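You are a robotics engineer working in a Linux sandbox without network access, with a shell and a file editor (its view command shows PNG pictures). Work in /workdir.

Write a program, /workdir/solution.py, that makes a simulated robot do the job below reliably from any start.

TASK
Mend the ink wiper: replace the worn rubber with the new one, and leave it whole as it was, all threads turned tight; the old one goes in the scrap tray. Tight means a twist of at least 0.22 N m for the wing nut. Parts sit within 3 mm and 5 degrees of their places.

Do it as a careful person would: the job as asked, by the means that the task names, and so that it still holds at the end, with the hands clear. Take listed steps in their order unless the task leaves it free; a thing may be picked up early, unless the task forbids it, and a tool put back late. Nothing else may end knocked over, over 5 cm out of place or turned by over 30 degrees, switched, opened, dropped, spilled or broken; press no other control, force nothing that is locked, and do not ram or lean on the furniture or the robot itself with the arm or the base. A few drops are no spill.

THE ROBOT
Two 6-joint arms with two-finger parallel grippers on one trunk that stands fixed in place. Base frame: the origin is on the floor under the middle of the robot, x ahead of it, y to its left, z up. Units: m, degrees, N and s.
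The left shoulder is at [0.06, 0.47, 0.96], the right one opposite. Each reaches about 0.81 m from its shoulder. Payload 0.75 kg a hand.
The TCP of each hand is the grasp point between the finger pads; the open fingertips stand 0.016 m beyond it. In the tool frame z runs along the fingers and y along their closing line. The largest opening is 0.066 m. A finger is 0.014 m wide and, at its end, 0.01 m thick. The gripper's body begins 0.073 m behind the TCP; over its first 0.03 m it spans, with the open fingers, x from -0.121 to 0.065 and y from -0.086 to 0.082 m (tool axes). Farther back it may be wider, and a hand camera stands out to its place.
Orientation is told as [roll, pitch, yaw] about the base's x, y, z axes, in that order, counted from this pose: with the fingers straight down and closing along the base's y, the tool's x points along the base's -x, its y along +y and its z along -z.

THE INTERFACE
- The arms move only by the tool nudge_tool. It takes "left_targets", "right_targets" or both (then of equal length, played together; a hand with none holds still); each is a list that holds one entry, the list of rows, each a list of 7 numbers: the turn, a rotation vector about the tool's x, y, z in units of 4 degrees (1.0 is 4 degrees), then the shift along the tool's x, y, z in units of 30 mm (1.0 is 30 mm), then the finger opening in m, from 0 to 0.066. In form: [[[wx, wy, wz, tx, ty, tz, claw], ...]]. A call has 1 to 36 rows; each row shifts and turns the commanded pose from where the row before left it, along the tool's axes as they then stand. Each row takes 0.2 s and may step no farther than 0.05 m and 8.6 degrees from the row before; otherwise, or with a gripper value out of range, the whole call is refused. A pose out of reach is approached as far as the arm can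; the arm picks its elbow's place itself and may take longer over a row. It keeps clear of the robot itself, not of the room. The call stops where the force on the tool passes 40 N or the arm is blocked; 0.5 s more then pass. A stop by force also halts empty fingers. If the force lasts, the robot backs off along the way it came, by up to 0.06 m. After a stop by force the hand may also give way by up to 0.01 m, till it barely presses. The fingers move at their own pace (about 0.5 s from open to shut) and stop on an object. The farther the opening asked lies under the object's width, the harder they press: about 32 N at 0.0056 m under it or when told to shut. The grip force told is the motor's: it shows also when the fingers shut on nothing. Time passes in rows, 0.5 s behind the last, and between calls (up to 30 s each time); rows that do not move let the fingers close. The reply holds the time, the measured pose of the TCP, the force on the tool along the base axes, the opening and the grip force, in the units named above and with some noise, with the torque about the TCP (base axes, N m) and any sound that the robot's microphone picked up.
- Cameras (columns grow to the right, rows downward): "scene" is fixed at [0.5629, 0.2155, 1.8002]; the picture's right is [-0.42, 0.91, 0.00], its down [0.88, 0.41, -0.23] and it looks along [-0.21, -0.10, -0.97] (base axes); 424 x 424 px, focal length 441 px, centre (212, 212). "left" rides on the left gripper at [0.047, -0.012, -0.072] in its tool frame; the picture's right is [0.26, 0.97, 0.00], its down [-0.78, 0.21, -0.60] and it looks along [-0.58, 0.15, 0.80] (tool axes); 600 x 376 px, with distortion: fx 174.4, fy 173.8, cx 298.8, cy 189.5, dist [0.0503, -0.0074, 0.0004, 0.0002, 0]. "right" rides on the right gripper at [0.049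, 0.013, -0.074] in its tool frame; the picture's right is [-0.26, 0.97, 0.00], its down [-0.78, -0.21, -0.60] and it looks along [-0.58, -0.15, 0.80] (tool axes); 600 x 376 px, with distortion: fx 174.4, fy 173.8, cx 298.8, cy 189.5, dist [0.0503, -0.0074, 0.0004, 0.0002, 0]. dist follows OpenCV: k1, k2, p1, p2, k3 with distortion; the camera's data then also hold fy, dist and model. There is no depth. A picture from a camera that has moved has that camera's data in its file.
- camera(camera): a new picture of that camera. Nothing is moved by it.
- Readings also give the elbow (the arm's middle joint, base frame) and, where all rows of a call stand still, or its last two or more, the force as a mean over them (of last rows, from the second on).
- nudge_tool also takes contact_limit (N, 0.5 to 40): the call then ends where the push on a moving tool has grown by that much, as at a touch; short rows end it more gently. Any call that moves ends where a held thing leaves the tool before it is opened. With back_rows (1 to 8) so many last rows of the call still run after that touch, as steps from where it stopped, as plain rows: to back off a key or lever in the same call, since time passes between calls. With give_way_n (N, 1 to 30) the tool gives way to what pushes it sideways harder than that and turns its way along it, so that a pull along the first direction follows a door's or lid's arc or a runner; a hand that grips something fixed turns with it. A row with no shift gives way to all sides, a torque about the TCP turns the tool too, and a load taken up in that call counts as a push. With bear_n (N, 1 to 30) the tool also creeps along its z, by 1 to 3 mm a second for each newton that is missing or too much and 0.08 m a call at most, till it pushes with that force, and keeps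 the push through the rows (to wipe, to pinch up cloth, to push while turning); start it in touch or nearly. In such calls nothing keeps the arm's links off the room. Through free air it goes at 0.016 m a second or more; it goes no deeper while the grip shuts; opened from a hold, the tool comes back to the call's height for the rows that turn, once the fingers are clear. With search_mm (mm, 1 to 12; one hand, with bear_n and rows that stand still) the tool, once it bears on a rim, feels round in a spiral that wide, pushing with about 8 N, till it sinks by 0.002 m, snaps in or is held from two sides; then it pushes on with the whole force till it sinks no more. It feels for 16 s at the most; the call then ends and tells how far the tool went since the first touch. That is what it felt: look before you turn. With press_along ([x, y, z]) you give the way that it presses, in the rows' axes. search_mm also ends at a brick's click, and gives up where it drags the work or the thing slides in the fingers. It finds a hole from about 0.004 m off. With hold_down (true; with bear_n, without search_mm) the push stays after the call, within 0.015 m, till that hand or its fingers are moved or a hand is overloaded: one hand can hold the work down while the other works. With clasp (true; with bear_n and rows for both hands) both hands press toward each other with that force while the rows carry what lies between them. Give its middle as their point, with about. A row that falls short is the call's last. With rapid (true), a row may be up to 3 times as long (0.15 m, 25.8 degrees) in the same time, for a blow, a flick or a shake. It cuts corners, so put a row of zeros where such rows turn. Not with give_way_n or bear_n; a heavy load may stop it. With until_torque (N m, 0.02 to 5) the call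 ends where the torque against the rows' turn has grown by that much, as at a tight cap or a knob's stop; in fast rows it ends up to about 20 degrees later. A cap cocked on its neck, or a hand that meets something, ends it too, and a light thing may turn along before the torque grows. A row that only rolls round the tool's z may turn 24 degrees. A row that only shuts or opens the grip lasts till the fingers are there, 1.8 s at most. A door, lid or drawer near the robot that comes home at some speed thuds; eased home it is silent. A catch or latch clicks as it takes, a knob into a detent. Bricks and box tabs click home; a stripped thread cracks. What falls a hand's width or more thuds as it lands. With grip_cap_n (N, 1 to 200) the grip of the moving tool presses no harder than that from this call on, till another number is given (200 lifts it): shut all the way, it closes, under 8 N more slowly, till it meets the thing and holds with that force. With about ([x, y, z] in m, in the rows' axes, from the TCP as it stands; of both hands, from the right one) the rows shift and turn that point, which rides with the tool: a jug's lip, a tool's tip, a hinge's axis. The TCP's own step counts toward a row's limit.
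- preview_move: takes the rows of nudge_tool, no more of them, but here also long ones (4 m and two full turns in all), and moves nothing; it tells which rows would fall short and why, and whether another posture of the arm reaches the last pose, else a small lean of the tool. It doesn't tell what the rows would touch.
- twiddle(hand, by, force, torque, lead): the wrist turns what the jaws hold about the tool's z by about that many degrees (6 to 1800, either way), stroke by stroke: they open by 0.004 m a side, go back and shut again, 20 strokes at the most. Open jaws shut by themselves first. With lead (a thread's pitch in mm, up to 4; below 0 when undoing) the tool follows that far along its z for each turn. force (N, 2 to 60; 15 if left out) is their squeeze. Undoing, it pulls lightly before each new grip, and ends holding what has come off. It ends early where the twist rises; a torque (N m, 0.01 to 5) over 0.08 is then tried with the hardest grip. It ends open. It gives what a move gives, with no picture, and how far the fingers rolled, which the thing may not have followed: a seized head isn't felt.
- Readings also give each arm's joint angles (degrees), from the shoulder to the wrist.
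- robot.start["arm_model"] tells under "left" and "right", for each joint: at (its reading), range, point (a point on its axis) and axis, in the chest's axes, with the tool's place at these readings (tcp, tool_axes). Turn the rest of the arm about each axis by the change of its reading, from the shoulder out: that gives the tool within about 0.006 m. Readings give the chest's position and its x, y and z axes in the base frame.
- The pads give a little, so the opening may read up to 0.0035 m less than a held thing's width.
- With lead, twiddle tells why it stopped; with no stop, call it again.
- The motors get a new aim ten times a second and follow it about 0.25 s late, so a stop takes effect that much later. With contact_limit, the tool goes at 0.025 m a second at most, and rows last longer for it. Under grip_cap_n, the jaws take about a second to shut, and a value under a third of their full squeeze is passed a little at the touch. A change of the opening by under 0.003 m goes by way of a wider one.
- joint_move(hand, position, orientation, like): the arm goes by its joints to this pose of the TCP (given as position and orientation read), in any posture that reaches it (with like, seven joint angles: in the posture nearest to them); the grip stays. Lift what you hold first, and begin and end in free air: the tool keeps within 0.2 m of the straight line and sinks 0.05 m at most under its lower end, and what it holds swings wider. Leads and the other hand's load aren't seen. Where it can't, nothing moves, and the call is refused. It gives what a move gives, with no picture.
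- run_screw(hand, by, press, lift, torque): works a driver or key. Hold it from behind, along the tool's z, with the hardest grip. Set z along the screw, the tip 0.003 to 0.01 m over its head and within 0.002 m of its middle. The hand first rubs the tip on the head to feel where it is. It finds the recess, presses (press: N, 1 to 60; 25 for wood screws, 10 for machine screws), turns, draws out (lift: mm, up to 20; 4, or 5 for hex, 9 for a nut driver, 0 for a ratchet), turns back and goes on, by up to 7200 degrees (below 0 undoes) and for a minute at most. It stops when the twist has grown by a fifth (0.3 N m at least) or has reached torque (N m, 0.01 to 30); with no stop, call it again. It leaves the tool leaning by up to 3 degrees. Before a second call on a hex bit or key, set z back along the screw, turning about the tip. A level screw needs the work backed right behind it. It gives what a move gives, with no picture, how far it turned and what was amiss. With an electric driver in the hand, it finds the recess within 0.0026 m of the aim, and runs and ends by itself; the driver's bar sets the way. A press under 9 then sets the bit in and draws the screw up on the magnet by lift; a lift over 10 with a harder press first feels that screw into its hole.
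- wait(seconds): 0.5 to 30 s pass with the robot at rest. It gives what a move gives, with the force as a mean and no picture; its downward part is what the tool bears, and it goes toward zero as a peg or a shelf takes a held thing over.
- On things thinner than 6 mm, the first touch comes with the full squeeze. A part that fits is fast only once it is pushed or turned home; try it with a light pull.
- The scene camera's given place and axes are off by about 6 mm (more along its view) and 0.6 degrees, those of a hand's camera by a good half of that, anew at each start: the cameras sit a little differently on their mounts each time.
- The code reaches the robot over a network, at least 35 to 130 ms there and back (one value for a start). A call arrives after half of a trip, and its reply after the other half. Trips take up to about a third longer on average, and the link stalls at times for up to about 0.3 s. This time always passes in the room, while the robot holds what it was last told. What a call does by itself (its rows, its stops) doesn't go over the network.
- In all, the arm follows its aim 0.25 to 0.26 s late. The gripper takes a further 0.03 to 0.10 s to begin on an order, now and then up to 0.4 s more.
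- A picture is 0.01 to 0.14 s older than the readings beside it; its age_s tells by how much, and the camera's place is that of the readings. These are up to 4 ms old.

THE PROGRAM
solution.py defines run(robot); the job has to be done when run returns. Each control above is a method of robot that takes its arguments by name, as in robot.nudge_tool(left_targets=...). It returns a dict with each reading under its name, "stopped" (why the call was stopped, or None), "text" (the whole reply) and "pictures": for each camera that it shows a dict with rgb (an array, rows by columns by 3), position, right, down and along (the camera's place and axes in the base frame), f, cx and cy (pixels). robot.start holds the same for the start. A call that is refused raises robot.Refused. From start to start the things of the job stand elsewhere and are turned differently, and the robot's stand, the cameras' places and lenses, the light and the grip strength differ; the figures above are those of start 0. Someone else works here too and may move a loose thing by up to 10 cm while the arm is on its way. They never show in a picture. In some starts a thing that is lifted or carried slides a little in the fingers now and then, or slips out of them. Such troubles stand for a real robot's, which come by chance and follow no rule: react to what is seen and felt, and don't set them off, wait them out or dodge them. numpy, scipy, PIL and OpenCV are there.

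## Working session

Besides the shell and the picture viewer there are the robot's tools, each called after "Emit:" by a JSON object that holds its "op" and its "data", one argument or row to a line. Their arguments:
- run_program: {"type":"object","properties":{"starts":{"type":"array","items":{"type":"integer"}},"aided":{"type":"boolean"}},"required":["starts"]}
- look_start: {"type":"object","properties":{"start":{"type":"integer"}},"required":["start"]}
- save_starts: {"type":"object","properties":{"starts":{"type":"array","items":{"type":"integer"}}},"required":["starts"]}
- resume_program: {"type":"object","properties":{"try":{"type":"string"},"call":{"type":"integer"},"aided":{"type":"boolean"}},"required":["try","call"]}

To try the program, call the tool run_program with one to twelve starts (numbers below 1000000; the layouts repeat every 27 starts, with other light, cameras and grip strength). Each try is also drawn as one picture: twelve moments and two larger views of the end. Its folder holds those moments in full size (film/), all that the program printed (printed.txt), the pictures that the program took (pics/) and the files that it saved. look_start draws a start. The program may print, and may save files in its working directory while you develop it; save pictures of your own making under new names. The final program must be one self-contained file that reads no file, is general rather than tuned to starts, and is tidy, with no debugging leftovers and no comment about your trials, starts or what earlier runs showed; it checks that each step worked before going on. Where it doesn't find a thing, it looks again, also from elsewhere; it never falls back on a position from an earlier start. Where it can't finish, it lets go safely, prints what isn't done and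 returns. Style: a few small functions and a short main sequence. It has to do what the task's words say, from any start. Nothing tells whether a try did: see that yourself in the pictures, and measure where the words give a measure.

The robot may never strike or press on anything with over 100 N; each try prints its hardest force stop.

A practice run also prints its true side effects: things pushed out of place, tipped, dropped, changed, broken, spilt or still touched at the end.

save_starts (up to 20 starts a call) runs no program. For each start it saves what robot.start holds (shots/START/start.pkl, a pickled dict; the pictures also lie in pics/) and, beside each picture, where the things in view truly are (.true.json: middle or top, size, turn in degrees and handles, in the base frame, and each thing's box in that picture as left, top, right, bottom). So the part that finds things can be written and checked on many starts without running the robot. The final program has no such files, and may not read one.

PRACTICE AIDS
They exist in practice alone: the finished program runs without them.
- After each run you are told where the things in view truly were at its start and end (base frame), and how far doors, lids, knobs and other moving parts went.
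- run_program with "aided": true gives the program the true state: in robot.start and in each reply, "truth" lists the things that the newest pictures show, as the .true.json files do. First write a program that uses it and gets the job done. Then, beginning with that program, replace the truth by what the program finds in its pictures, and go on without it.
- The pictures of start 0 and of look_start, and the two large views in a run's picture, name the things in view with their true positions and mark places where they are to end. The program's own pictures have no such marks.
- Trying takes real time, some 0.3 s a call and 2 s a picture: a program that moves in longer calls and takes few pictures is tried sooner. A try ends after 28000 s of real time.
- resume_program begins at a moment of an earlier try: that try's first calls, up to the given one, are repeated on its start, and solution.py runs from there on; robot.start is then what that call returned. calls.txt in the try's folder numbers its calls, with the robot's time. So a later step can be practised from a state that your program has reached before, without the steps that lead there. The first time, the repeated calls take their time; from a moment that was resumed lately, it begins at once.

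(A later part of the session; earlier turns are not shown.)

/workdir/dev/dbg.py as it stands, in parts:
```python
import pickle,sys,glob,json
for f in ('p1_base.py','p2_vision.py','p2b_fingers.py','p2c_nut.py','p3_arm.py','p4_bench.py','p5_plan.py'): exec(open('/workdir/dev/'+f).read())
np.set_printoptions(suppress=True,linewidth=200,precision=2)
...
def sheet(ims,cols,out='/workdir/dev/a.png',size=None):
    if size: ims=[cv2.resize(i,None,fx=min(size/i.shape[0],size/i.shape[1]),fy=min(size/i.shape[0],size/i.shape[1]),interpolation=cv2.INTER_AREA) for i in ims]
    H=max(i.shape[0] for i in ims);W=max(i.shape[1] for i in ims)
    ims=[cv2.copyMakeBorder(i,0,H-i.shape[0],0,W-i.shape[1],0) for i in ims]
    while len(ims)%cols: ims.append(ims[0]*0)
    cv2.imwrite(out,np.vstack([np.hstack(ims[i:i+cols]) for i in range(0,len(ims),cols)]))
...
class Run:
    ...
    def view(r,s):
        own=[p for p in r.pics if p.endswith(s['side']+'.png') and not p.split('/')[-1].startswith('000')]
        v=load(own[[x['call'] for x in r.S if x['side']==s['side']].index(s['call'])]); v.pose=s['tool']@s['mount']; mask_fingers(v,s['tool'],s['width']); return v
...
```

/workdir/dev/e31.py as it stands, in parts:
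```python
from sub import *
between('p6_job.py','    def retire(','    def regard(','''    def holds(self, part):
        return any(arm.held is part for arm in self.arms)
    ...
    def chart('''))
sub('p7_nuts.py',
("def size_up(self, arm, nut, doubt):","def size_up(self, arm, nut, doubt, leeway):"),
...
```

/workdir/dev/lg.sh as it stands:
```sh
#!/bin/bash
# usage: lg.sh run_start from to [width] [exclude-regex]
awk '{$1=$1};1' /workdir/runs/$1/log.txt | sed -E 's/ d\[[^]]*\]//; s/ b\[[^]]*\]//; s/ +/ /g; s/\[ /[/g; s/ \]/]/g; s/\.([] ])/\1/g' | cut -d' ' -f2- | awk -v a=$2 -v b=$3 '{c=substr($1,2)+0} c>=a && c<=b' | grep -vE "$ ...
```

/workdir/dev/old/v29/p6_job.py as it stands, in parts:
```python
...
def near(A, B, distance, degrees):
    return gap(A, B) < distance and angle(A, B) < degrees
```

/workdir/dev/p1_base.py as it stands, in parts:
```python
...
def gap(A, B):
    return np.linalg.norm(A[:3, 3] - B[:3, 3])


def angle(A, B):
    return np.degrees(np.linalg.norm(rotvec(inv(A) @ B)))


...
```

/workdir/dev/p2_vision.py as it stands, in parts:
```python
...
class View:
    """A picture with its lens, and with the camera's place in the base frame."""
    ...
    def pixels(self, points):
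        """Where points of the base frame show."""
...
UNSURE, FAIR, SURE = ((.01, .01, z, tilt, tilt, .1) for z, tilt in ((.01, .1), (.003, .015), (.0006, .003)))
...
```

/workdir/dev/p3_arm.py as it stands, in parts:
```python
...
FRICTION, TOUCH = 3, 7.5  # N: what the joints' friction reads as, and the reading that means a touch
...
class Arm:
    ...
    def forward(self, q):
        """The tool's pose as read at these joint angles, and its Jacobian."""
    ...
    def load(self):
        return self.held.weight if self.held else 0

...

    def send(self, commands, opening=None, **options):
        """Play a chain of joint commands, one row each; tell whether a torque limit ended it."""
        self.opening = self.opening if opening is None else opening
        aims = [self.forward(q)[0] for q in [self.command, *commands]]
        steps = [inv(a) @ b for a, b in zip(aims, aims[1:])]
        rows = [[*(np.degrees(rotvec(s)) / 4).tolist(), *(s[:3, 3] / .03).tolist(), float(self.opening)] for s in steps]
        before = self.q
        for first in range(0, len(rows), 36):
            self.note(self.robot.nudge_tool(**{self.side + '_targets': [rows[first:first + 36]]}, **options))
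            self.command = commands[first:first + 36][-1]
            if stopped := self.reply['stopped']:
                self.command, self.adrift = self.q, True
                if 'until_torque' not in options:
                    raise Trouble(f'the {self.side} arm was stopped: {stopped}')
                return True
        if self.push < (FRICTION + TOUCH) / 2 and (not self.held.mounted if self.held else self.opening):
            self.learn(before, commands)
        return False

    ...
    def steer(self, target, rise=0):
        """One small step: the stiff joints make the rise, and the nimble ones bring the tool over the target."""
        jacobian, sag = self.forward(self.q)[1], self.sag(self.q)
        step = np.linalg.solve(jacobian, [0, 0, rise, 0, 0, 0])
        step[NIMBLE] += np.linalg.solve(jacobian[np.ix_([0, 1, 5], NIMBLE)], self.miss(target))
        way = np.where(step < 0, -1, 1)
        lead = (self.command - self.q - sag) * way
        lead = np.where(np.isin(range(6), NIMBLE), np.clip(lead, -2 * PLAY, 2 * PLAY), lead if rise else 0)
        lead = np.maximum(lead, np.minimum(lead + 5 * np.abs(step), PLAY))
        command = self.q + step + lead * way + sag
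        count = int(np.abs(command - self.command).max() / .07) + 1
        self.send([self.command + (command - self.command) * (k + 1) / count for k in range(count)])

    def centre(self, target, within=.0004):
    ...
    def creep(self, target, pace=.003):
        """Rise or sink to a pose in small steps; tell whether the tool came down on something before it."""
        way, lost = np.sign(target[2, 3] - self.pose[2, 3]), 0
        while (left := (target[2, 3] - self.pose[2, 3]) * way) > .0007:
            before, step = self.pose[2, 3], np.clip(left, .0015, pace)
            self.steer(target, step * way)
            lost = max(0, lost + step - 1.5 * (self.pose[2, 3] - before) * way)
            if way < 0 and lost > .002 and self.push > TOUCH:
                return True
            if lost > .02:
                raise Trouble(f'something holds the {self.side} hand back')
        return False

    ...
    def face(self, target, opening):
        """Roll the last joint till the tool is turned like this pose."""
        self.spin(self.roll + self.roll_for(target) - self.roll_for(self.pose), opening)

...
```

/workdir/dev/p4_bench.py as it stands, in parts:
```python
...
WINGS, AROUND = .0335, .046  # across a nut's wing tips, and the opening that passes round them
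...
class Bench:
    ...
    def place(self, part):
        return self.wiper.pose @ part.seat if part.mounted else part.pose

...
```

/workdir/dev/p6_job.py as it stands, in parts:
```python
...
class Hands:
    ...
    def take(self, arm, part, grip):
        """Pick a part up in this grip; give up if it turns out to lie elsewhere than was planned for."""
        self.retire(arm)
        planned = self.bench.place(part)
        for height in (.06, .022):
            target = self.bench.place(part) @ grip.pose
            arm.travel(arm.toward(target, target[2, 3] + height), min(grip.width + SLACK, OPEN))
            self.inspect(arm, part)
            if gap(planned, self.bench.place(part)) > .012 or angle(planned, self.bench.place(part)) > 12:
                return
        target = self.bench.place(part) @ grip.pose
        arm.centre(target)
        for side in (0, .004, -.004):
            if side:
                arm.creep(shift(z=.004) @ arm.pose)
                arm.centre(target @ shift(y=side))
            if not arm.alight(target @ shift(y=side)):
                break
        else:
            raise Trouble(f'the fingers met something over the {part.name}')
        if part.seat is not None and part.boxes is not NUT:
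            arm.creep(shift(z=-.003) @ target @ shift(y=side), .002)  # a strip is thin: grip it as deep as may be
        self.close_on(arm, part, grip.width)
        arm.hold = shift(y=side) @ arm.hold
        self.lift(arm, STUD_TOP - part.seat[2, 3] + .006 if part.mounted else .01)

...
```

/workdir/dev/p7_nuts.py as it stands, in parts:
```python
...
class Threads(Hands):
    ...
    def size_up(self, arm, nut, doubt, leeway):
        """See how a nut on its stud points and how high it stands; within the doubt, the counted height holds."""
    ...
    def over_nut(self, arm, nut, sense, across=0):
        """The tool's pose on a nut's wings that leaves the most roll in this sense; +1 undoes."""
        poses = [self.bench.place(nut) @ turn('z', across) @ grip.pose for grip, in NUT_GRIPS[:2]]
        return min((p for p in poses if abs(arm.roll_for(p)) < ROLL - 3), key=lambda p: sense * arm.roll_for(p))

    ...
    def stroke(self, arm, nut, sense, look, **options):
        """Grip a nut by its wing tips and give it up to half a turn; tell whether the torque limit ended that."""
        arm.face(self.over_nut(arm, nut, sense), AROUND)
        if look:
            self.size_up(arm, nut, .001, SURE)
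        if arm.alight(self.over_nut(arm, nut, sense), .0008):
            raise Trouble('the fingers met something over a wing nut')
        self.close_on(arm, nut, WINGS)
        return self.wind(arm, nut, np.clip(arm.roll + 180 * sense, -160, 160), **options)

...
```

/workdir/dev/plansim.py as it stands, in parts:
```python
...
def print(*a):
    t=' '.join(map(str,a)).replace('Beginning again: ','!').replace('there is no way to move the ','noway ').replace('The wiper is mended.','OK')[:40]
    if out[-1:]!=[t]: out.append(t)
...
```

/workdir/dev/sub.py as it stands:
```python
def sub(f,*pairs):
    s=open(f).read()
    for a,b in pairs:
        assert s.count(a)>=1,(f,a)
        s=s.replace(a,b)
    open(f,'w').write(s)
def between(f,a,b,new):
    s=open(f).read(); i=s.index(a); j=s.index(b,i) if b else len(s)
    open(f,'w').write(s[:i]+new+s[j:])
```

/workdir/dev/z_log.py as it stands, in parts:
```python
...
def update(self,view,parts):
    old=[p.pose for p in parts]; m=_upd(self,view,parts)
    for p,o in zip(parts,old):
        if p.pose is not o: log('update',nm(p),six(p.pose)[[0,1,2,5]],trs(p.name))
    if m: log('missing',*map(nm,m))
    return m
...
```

```bash
cd /workdir/dev; sed -i 's/| cut -d. . -f2- | awk -v a/| sed -E "s#^(c?[0-9]+) c([0-9]+)#\\1 c\\2 #" | cut -d" " -f2- | awk -v a/' lg.sh; ./lg.sh 031_start96 624 690 170 creep | head -34; echo; ./lg.sh 031_start99 0 9999 170 | grep -n "=====" | tr '\n' ';'
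```

```text
c624  locate new rubber [1.5 -2 0.8 -4.5 2.1 0.4] s0.98 n190 k4 [367.9 -9.3 762.4 -103.1] new[359 -6 764]y-104.0t0
c624  locate wiper [1.2 0.3 0.1 -0.1 -0 -0.1] s0.96 n217 k2
c624  relate -> True [1 -0.7 12.2 -3.1 1.6 0.7] true [-0.5 0.1 14 0]t0
c624  ===== fit clamp bar
c624  survey
c627  examine clamp bar
c629  locate clamp bar [-0.6 0 0 -0 0.1 0] s1.00 n247 k4 [461.7 -151 747.6 179.3] clamp[462 -151 754]y179.0t0
c629  relate -> False [116.2 124.3 -2.4 -5.7 4 -76.4] true [115.3 123.6 4 -77]t0
c629  leg right g0.0 [368.8 -8.5 768 -103.8] True
c629  take right clamp bar g0.0
c632  locate clamp bar [1.3 0.8 0.6 13.5 -1 0.5] s0.99 n236 k4 [460.4 -151.9 748 -179.4] clamp[462 -151 754]y179.0t0
c632  examine clamp bar
c635  locate clamp bar [-1.4 -0.8 -0.7 -14 1.3 -0.6] s1.00 n247 k4 [461.8 -151.1 747.2 179.3] clamp[462 -151 754]y179.0t0
c635  relate -> False [116.2 124.4 -2.8 -5.9 4.6 -76.5] true [115.3 123.6 4 -77]t0
c635  leg right g0.0 [368.8 -8.5 768 -103.8] True
c635  take right clamp bar g0.0
c638  locate clamp bar [1.2 0.7 1.1 14.1 -1.1 0.6] s1.00 n238 k4 [460.6 -151.9 748.2 -179.4] clamp[462 -151 754]y179.0t0
c638  examine clamp bar
c641  locate clamp bar [-1.2 -0.9 -0.8 -13.7 1 -0.6] s1.00 n247 k4 [461.7 -151.1 747.2 179.3] clamp[462 -151 754]y179.0t0
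c641  relate -> False [116.2 124.3 -2.8 -5.6 4.3 -76.5] true [115.3 123.6 4 -77]t0
c641  leg right g0.0 [368.8 -8.5 768 -103.8] True
c641  take right clamp bar g0.0
c644  locate clamp bar [0.8 1.2 0.6 14.2 -1.1 0.6] s0.99 n237 k4 [460.9 -152.4 747.7 -179.4] clamp[462 -151 754]y179.0t0
c644  examine clamp bar
c647  locate clamp bar [-0.8 -1.4 -0.6 -14.7 1.1 -0.5] s1.00 n247 k4 [461.7 -151.1 746.9 179.2] clamp[462 -151 754]y179.0t0
c647  relate -> False [116.2 124.3 -3.1 -6 4.7 -76.5] true [115.3 123.6 4 -77]t0
c647  leg right g0.0 [368.8 -8.5 768 -103.8] True
c647  take right clamp bar g0.0
c650  locate clamp bar [1.1 0.7 1.1 14.3 -1.2 0.6] s1.00 n239 k4 [460.6 -151.9 747.9 -179.4] clamp[462 -151 754]y179.0t0
c650  examine clamp bar
c653  locate clamp bar [-1.1 -0.8 -0.6 -13.7 1.1 -0.6] s1.00 n247 k4 [461.7 -151.2 747.2 179.3] clamp[462 -151 754]y179.0t0
c653  relate -> False [116.3 124.3 -2.8 -5.6 4.2 -76.5] true [115.3 123.6 4 -77]t0
c653  leg right g0.0 [368.8 -8.5 768 -103.8] True
c653  take right clamp bar g0.0

1:c0  ===== true_up wiper;12:c26  ===== put_by wing nut0;89:c252  ===== put_by wing nut1;145:c422  ===== put_by clamp bar;166:c481  ===== remove worn rubber;190:c545  ===== fit new rubber;278:c657  ===== fit clamp bar;310:c724  ===== fasten wing nut0;396:c961  ===== fasten wing nut1;482:c1186 ===== throw_out worn rubber;490:c1193 ===== examine wiper;
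```

```bash
cd /workdir/dev; ./lg.sh 031_start99 545 570 170 creep | head -18; echo; grep -n "STOP" ../runs/031_start107/log.txt | cut -c1-100; ./lg.sh 031_start107 0 9999 170 | grep -B14 -A6 "force on the tool" | head -26
```

```text
c545  locate worn rubber [2.3 0.4 -5.2 -1.1 -0.7 -0.1] s0.96 n170 k4 [398.5 -337.6 752.8 -163.1] worn[395 -328 758]y-163.0t0
c545  locate scrap tray [-0.2 -0.3 -0.8 0.4 0.1 -0.1] s0.74 n309 k2 [397 -326 749.2 17] scrap[399 -327 765]y-73.0t0
c545  relate -> False [267.3 46.5 3.7 -0.9 -0.1 -68.6] true [266.2 44.7 8 -69]t0
c545  ===== fit new rubber
c545  survey
c548  examine new rubber
c550  locate new rubber [7.4 4.6 5.9 2.3 -5.7 2.9] s0.98 n222 k4 [379.6 137.6 767.9 -115] new[372 150 769]y-117.0t5
c550  relate -> False [-205.1 -9 17.9 1.1 -6.1 -20.6] true [-215.3 -5.1 19 -23]t5
c550  leg left g0.8 [372.7 -67.6 760 -94.4] True
c550  take left new rubber g0.8
c552  locate new rubber [6 10.6 7.4 2.9 -1.9 -1] s0.97 n156 k4 [386.7 128.4 776.2 -115.7] new[372 150 769]y-117.0t5
c552  examine new rubber
c554  locate new rubber [-6.1 -11.5 -7 -1.4 1.9 0.8] s0.99 n239 k4 [379.2 137.7 767.5 -115] new[372 150 769]y-117.0t5
c554  relate -> False [-205.1 -9.3 17.5 2.6 -6.4 -20.7] true [-215.3 -5.1 19 -23]t5
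c554  leg left g0.8 [372.7 -67.6 760 -94.4] True
c554  take left new rubber g0.8
c556  locate new rubber [5.9 11.7 7.3 1.7 -2 -0.8] s0.96 n153 k4 [387.2 128.3 776.1 -115.7] new[372 150 769]y-117.0t5
c556  examine new rubber

138: 480 c408  STOP stopped in row 1 (right hand): the force on the tool passed its limit at 40 N (t
330:1056 c920  STOP stopped in row 14 (right hand): the torque grew by the amount asked; the command
412:1350 c1164 STOP stopped in row 14 (right hand): the torque grew by the amount asked; the command
448:1444 c1252STOP stopped in row 11 (right hand): the held thing left the tool; the commanded pose 
464:1482 c1288 STOP stopped in row 1 (right hand): the held thing left the tool; the commanded pose 
c376  creep 53.2>62.9 of 61.2 [-0.1 -1.1 0] tilt0.5
c377  locate wiper [1.4 -0.1 5.3 -0.4 -3.3 -0] s0.62 n240 k2
c380  creep 62.9>55.1 of 54.9 [1.2 0.6 0.2] tilt0.0
c380  comes_off -> False [53.6 -0.1 41.7 0.1 0.5 -9.6] true [60.2 135.1 9 104]t0 [55 0.2 41 -10]t0
c384  locate wiper [-0.6 -0.6 -0.3 0.1 0.1 -0.4] s0.88 n289 k2
c384  size_up -> [32 -9.8] fit z 31.7 s0.86 true [60.2 135.1 9 104]t0 [55 0.2 41 -10]t0
c388  wind -> False roll 112 z 32.5 w32.5 T-0.05 F[-2.7, -1.6, 11.2]
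c393  creep 56.0>64.4 of 64.0 [-0.4 -0.7 -0.1] tilt0.3
c394  locate wiper [-0.3 0.6 -0.2 0.1 -0.2 -0.4] s0.72 n255 k2
c394  comes_off -> True [54.1 0.4 41 0.6 -0.4 169.9] true [61.4 134.4 9 104]t0 [55 0.2 51 170]t6
c396  creep 64.4>70.8 of 70.4 [-1.4 -1.2 0.1] tilt0.4
c397  regard [0 0 0 0 0 0] s0.31 n320 k1 rel [52.4 1.6 47.4 1.1 -0.6 169.8] true [61.4 134.4 9 104]t0 [53.8 0.9 57 170]t6
c397  leg right g0.0 [309 -390 750 0] False
c397  lay right
c408  STOP stopped in row 1 (right hand): the force on the tool passed its limit at 40 N (the readings are from after the
c408  TROUBLE the right arm was stopped: stopped in row 1 (right hand): the force on the tool passed its limit at 40 N (the readings are from after the stop); the command
c408  free_hands
c414  creep 16.6>40.8 of 40.6 [-0.8 -1.1 0] tilt0.7
c415  survey
c416  leg right g0.0 [579 -210 750 0] False
c416  lay right
c426  creep 36.2>16.3 of 9.4 TOUCH [-1.4 -0.2 -0] tilt0.8
```

```bash
cd /workdir/dev; python - <<'E'
import pickle,numpy as np
np.set_printoptions(suppress=True,precision=1,linewidth=200)
S=pickle.load(open('/workdir/runs/031_start107/sends.pkl','rb'))
for s in S:
    if 398<=s['call']<=411: print(s['call'],s['by'],round((s['z']-.75)*1000,1),np.degrees(s['command']-s['q']).round(2).tolist(),np.degrees(s['q']),s['F'],s['T'])
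E
./lg.sh 031_start107 1235 1330 170 | head -50
```

```text
398 go 83.6 [0.07, -1.93, -0.85, -0.18, 0.28, -0.27] [ 45.8  22.1 105.4   0.5  49.2 111.7] [0.8, -0.1, -4.8] [0.13, -0.14, 0.04]
399 go 89.1 [0.03, -0.84, 0.3, -0.06, -0.37, -0.31] [ 15.5  -2.7 140.9  -0.9  40.3  75. ] [4.2, 1.0, -3.1] [0.1, -0.17, -0.02]
400 go 34.7 [-0.19, 0.09, -0.11, -0.09, -0.02, 0.3] [ 15.9   8.1 143.6  -1.2  27.7  74. ] [1.3, 0.3, 3.4] [-0.05, 0.17, -0.03]
401 steer 29.7 [-0.35, -0.35, 0.05, -0.14, -0.13, 0.67] [ 15.7   9.3 143.6  -1.2  26.6  74.1] [0.5, 0.1, 2.4] [-0.05, 0.16, -0.07]
402 steer 25.3 [-0.16, -0.28, -0.07, -0.05, 0.4, 0.2] [ 15.5  10.2 143.8  -1.3  25.   74.6] [1.4, 0.1, 2.8] [-0.04, 0.14, -0.05]
403 steer 23.3 [0.21, 0.14, -0.0, 0.08, -0.07, -0.24] [ 15.5  10.7 143.8  -1.5  24.2  74.4] [-0.8, -1.4, 15.1] [-0.03, 0.2, -0.04]
404 steer 21.6 [0.44, 0.43, 0.04, -0.29, -0.06, -0.69] [ 15.4  11.1 143.8  -1.4  23.7  74.5] [-2.7, -1.7, 20.3] [-0.05, 0.15, -0.05]
405 steer 20.2 [0.3, 0.8, 0.05, -0.3, -0.11, -0.36] [ 15.5  11.4 143.9  -1.4  23.4  74.3] [-2.1, -1.3, 20.2] [-0.03, 0.15, 0.0]
406 steer 17.2 [0.31, 0.78, 0.08, -0.29, 0.26, -0.25] [ 15.5  12.1 143.9  -1.4  22.7  74.2] [-2.1, -0.4, 20.0] [-0.05, 0.11, -0.04]
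407 steer 16.4 [0.03, 1.26, 0.15, 0.52, -0.24, 0.82] [ 15.8  12.3 143.8  -2.3  22.5  73.1] [-6.4, -2.9, 39.4] [0.01, 0.7, -0.05]
409 press 266.7 [-0.16, -0.3, -0.87, -0.13, 0.21, 0.29] [ 10.1 -35.3 130.4   1.4  81.    5.3] [-0.2, -0.2, -1.2] [0.01, 0.05, 0.03]
410 grip 266.8 [-0.16, -0.3, -0.86, -0.13, 0.19, 0.29] [ 10.1 -35.3 130.4   1.4  81.    5.3] [1.4, 0.2, -1.5] [0.08, 0.02, 0.02]
411 steer 24.4 [0.0, -0.63, -0.12, 0.05, 0.38, 0.2] [ 15.8  10.5 143.8  -2.1  23.3  73.1] [3.0, 0.2, -5.1] [0.08, -0.17, -0.06]
c1241  creep 56.4>33.8 of 34.8 [1 1.5 0.1] tilt0.5
c1245  closed w25.2 [7.3 -0.1 34.1]
c1250  creep 34.1>45.7 of 44.1 [-0.4 -0.5 -0.2] tilt0.1
c1251  regard [0.3 -0.3 0 0.1 0.3 0.3] s0.88 n103 k4 rel [-0 -0.1 11.9 -0 0.3 0.4] true
c1252 STOP stopped in row 11 (right hand): the held thing left the tool; the commanded pose is now the measured one
c1252 free_hands
c1258  creep 57.9>96.1 of 81.9 [-3.8 -3.5 -0.4] tilt2.9
c1259 survey
c1263 wiper_leg right g0.0 [-18.3 35.6 0 0 0 0]
c1263 examine wiper
c1265  locate wiper [25.2 -50.5 -0.6 -0.2 -0 7.1] s0.95 n319 k4
c1265 wiper_leg right g0.0 [-30.8 84.6 0 0 0 -8]
c1265 take right wiper g0.0
c1267  locate wiper [-0.9 0.5 0.7 0 0.1 -0] s0.96 n264 k2
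c1269  locate wiper [-0.1 -0.4 0 0.1 -0.1 0.1] s0.94 n217 k2
c1279  creep 58.7>34.4 of 34.8 [0.5 0.5 0] tilt0.4
c1283  closed w25.0 [7.5 0.3 34.6]
c1286  creep 34.6>45.9 of 44.6 [-1.2 -2.2 0] tilt0.7
c1287  regard [2.9 -0.9 -11.5 -0.2 -0.5 0.1] s0.95 n147 k4 rel [0.2 -0.1 -0.1 0.2 0 0] true
c1287 lay right
c1288  STOP stopped in row 1 (right hand): the held thing left the tool; the commanded pose is now the measured one
c1288  TROUBLE the right arm was stopped: stopped in row 1 (right hand): the held thing left the tool; the commanded pose is now the measured one
c1288 free_hands
c1296  creep 49.4>74.4 of 73.4 [-1 -1.2 0] tilt0.2
c1297 survey
c1301 wiper_leg right g0.0 [-30.7 84.6 0 0 0 -8]
c1301 examine wiper
c1303  locate wiper [0.1 -0.5 -0.2 0.3 0 -0.2] s0.99 n387 k2
c1303 wiper_leg right g0.0 [-31 84.5 0 0 0 -8]
c1303 take right wiper g0.0
c1305  locate wiper [0.2 -0.7 -0.6 -0.3 -0.1 0] s0.81 n160 k2
c1307  locate wiper [0.3 0.1 0.7 0.1 0.1 0.2] s0.84 n138 k2
c1314  creep 49.4>26.2 of 27.8 [1.3 0.7 -0] tilt0.3
c1320  creep 25.6>28.2 of 27.8 [0.5 -1.6 -0.1] tilt0.3
c1330  closed w29.6 [5.9 46.7 29]
```

```bash
cd /workdir/dev; cat > an60.py <<'E'
import pickle,glob,sys,numpy as np
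np.set_printoptions(suppress=True,precision=1,linewidth=200)
free=[]
for run in sorted(glob.glob('/workdir/runs/03[01]_*')):
    S=pickle.load(open(run+'/shots.pkl','rb')); last={}
    for s in S:
        for t in s['truth'] or []:
            if t['name'] in('spares board','scrap tray'):
                c=np.array(t['centre'])*1000
                if t['name'] in last and np.abs(c-last[t['name']][0]).max()>1.5: print(run[-9:],t['name'],last[t['name']][1],s['call'],c-last[t['name']][0])
                last[t['name']]=c,s['call']
    S=pickle.load(open(run+'/sends.pkl','rb'))
    for a,b,c in zip(S,S[1:],S[2:]):
        if a['by']==b['by']==c['by']=='steer' and b['z']<a['z']-.001 and c['z']<b['z']-.002: free.append((b['F'][2]+b['load'],run[-9:],b['call']))
f=np.array([x[0] for x in free]); print(len(f),np.percentile(f,[50,90,99,99.9,100])); print(sorted(free)[-12:])
E
python an60.py
```

```text
1902 [ 2.1  2.8  3.5  4.7 20.2]
[(3.5999999999999996, '1_start83', 616), (3.6, '1_start99', 703), (3.7, '1_start81', 588), (3.7, '1_start87', 980), (3.8, '1_start93', 472), (3.9, '1_start87', 67), (3.9000000000000004, '1_start83', 687), (4.1, '1_start83', 82), (4.2, '0_start57', 596), (4.7, '1_start87', 467), (4.7, '1_start88', 63), (20.2, '_start107', 405)]
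```

```bash
cd /workdir/dev; python - <<'E'
import pickle,numpy as np
S=pickle.load(open('/workdir/runs/031_start86/shots.pkl','rb')); last=None
for s in S:
    for t in s['truth'] or []:
        if t['name']=='spares board' and t['centre']!=last: print(s['call'],s['side'],t['centre'],t['yaw']); last=t['centre']
E
./lg.sh 031_start86 0 9999 150 | grep -E "=====|leg|true_up" | head -40
```

```text
8 left [0.487, 0.402, 0.759] -93.0
917 left [0.486, 0.402, 0.759] -93.0
998 left [0.485, 0.403, 0.759] -93.0
1046 left [0.485, 0.404, 0.759] -93.0
1058 left [0.484, 0.404, 0.759] -93.0
1092 left [0.483, 0.405, 0.759] -93.0
1184 left [0.482, 0.406, 0.759] -94.0
1220 left [0.481, 0.406, 0.759] -94.0
1235 left [0.481, 0.407, 0.759] -94.0
c0  ===== true_up wiper
c27  true_up -> [1 -5.6 0.9 2.6 1.2 2.1] [2.9 -16 -1.4 -3.2 -0.4 3.4] board [480 396 -93] spares[487 402 759]y-93.0t0 edge 0.394
c27  ===== put_by wing nut0
c28  wiper_leg left g0.4 [-108.9 33.8 0 0 0 -32]
c30  wiper_leg left g0.4 [-108.7 34.4 0 0 0 -32]
c258  leg left g0.0 [514.4 375 758 0] False
c276  ===== put_by wing nut1
c436  leg left g0.0 [439.4 360 758 0] False
c453  ===== put_by clamp bar
c458  leg left g0.4 [469.4 15 750 150] False
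c491  leg left g0.4 [469.4 15 750 150] False
c511  ===== remove worn rubber
c526  leg left g1.1 [625.1 70 750 -30] False
c561  leg left g1.1 [584.3 35.8 750 -60] False
c586  ===== fit new rubber
c591  leg left g0.0 [564 242.8 760 -114.9] True
c617  leg left g0.0 [564 242.8 760 -114.9] True
c661  ===== fit clamp bar
c666  leg left g0.4 [563.2 237.4 768 -115.8] True
c705  leg left g0.4 [563.2 237.4 768 -115.8] True
c746  ===== fasten wing nut0
c751  leg left g0.0 [588.7 285.1 782.5 42.4] True
c775  leg left g0.0 [588.7 285.1 782.5 42.4] True
c993  ===== fasten wing nut1
c998  leg left g0.0 [537.9 184.7 782.4 31.4] True
c1021 leg left g0.0 [537.9 184.7 782.4 31.4] True
c1278 ===== throw_out worn rubber
c1287 leg left g1.4 [450.5 42 750 -105] False
c1334 leg left g1.4 [450.5 42 750 -105] False
c1355 leg right g0.8 [516.7 -144.2 758 174.3] True
c1386 leg right g0.8 [516.7 -144.2 758 174.3] True
c1414 ===== examine wiper
c1417 wiper_leg left g0.4 [100.4 65.8 0 0 0 32]
c1419 wiper_leg left g0.4 [98.6 68.4 0 0 0 40]
```

```bash
cd /workdir/dev; cat > e33.py <<'E'
from sub import *
sub('p3_arm.py',
("""    def send(self, commands, opening=None, **options):
        \"\"\"Play a chain of joint commands, one row each; tell whether a torque limit ended it.\"\"\"
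        self.opening = self.opening if opening is None else opening
""","""    def split(self, start, end):
        \"\"\"The commands from one to another, in as few steps as the rows allow.\"\"\"
        A, B, change = self.forward(start)[0], self.forward(end)[0], np.degrees(np.abs(end - start))
        count = max(gap(A, B) / .048, max(angle(A, B), change[5]) / (8.2 if change[:5].any() else 23))
        return np.linspace(start, end, int(count) + 2)[1:]

    def send(self, commands, opening=None, **options):
        \"\"\"Play a chain of joint commands; tell whether a torque limit ended it.\"\"\"
        self.opening = self.opening if opening is None else opening
        commands = np.array(commands)
        commands[:, 5] = np.clip(commands[:, 5], -3, 3)
        commands = np.vstack([self.split(a, b) for a, b in zip([self.command, *commands], commands)])
"""),
("""        command = self.q + step + lead * way + sag
        count = int(np.abs(command - self.command).max() / .07) + 1
        self.send([self.command + (command - self.command) * (k + 1) / count for k in range(count)])
""","""        self.send([self.q + step + lead * way + sag])
"""),
("if way < 0 and lost > .002 and self.push > TOUCH:","if way < 0 and self.push > (TOUCH if lost > .002 else TOUCH + FRICTION):"))
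sub('p7_nuts.py',("""            self.size_up(arm, nut, .001, SURE)
""","""            self.size_up(arm, nut, .001, SURE)
            if angle(arm.pose, self.over_nut(arm, nut, sense)) > 20:
                arm.face(self.over_nut(arm, nut, sense), AROUND)
"""))
sub('p6_job.py',("if gap(planned, self.bench.place(part)) > .012 or angle(planned, self.bench.place(part)) > 12:","if not near(planned, self.bench.place(part), .03, 20):"),
("give up if it turns out to lie elsewhere than was planned for","give up if it turns out to lie quite otherwise than was planned for"))
E
python e33.py; cat > an61.py <<'E'
exec(open('/workdir/dev/dbg.py').read())
items=[]
for run in sorted(glob.glob('/workdir/runs/03[01]_*')+glob.glob('/workdir/runs/028_*')):
    R=Run(run)
    for s in R.S:
        for k,(kind,name,boxes,guess,others,vp) in enumerate(s['fits']):
            if kind=='locate' and name in('clamp bar','new rubber','worn rubber'):
                t=[x for x in s['truth'] if x['name']==name]; w=[x for x in s['truth'] if x['name']=='wiper handle']
                if t and k<len(s['found']) or t and '028' in run:
                    v=R.view(s); v.pose=vp; v.rgb=v.rgb.astype(np.uint8); v.clear=v.clear.astype(np.uint8)
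                    items.append(dict(run=run[-12:],call=s['call'],name=name,guess=guess,others=others,view=v.__dict__,truth=t[0],found=s['found'][k][1] if k<len(s['found']) else None,tool=s['tool']))
pickle.dump(items,open('strips.pkl','wb')); print(len(items))
for name in('clamp bar','new rubber','worn rubber'):
    e=[(abs(np.degrees(np.arccos(min(1,i['found'][2,2])))-i['truth']['tilt'])) for i in items if i['name']==name and i['found'] is not None and '028' not in i['run']]
    print(name,len(e),np.percentile(e,[50,90,99,100]))
print(sorted([(i['truth']['tilt'],i['run'][-7:],i['name'][0]) for i in items if i['truth']['tilt']>12])[::3])
E
python an61.py
```

```text
496
clamp bar 97 [ 3.19  7.28 12.35 13.13]
new rubber 100 [1.75 4.21 5.85 6.44]
worn rubber 36 [1.42 3.46 4.04 4.14]
[(13, 'start33', 'n'), (13, 'start33', 'n'), (13, 'start83', 'n'), (14, 'start49', 'w'), (14, 'start49', 'w'), (15, 'start39', 'n'), (15, 'start90', 'n'), (20, 'start34', 'w'), (20, 'start34', 'w'), (20, 'start40', 'n'), (21, 'start49', 'w'), (21, 'start49', 'w'), (24, 'start39', 'n'), (24, 'start93', 'n'), (28, 'start32', 'n'), (32, 'start32', 'n'), (33, 'start40', 'w'), (34, 'start39', 'w'), (34, 'start39', 'w'), (56, 'start46', 'w'), (56, 'start46', 'w'), (56, 'start46', 'w'), (56, 'start46', 'w'), (57, 'start40', 'n'), (57, 'start40', 'n'), (57, 'start46', 'w'), (57, 'start46', 'w'), (57, 'start46', 'w'), (57, 'start46', 'w'), (57, 'start46', 'w'), (57, 'start46', 'w'), (57, 'start46', 'w'), (57, 'start46', 'w'), (57, 'start46', 'w'), (57, 'start46', 'w'), (57, 'start46', 'w'), (57, 'start46', 'w'), (57, 'start46', 'w'), (57, 'start46', 'w'), (57, 'start46', 'w'), (57, 'start46', 'w'), (59, 'start34', 'w'), (59, 'start34', 'w'), (59, 'start34', 'w'), (59, 'start34', 'w'), (59, 'start34',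 'w'), (59, 'start34', 'w'), (59, 'start34', 'w'), (59, 'start34', 'w'), (90, 'start38', 'c'), (90, 'start38', 'c'), (90, 'start38', 'c'), (140, 'start34', 'w'), (140, 'start34', 'w'), (140, 'start34', 'w'), (180, 'start34', 'w'), (180, 'start34', 'w'), (180, 'start40', 'n')]
```

```bash
cd /workdir/dev; cat >> dbg.py <<'E'
def iview(i):
    v=View.__new__(View); v.__dict__.update(i['view']); v.rgb=v.rgb.astype(np.float32); v.clear=v.clear.astype(np.float32); return v
E
cat > an62.py <<'E'
exec(open('/workdir/dev/dbg.py').read())
I=pickle.load(open('strips.pkl','rb')); ims=[]; seen={}
for i in I:
    t=i['truth']['tilt']; key=(i['run'],t//8)
    if 19<t<170 and seen.get(key,0)<(3 if t>50 else 1):
        seen[key]=seen.get(key,0)+1
        v=iview(i); c=v.pixels(np.array(i['truth']['centre'])); x,y=int(np.clip(c[0],150,450)),int(np.clip(c[1],110,266))
        im=cv2.resize(v.rgb[y-110:y+110,x-150:x+150,::-1].astype(np.uint8),None,fx=1.25,fy=1.25); cv2.putText(im,f"{i['run'][-2:]} c{i['call']} t{t}",(5,20),0,.6,(0,255,255),2); ims.append(im)
print(len(ims)); sheet(ims[:25],5)
E
python an62.py
```

```text
24
```

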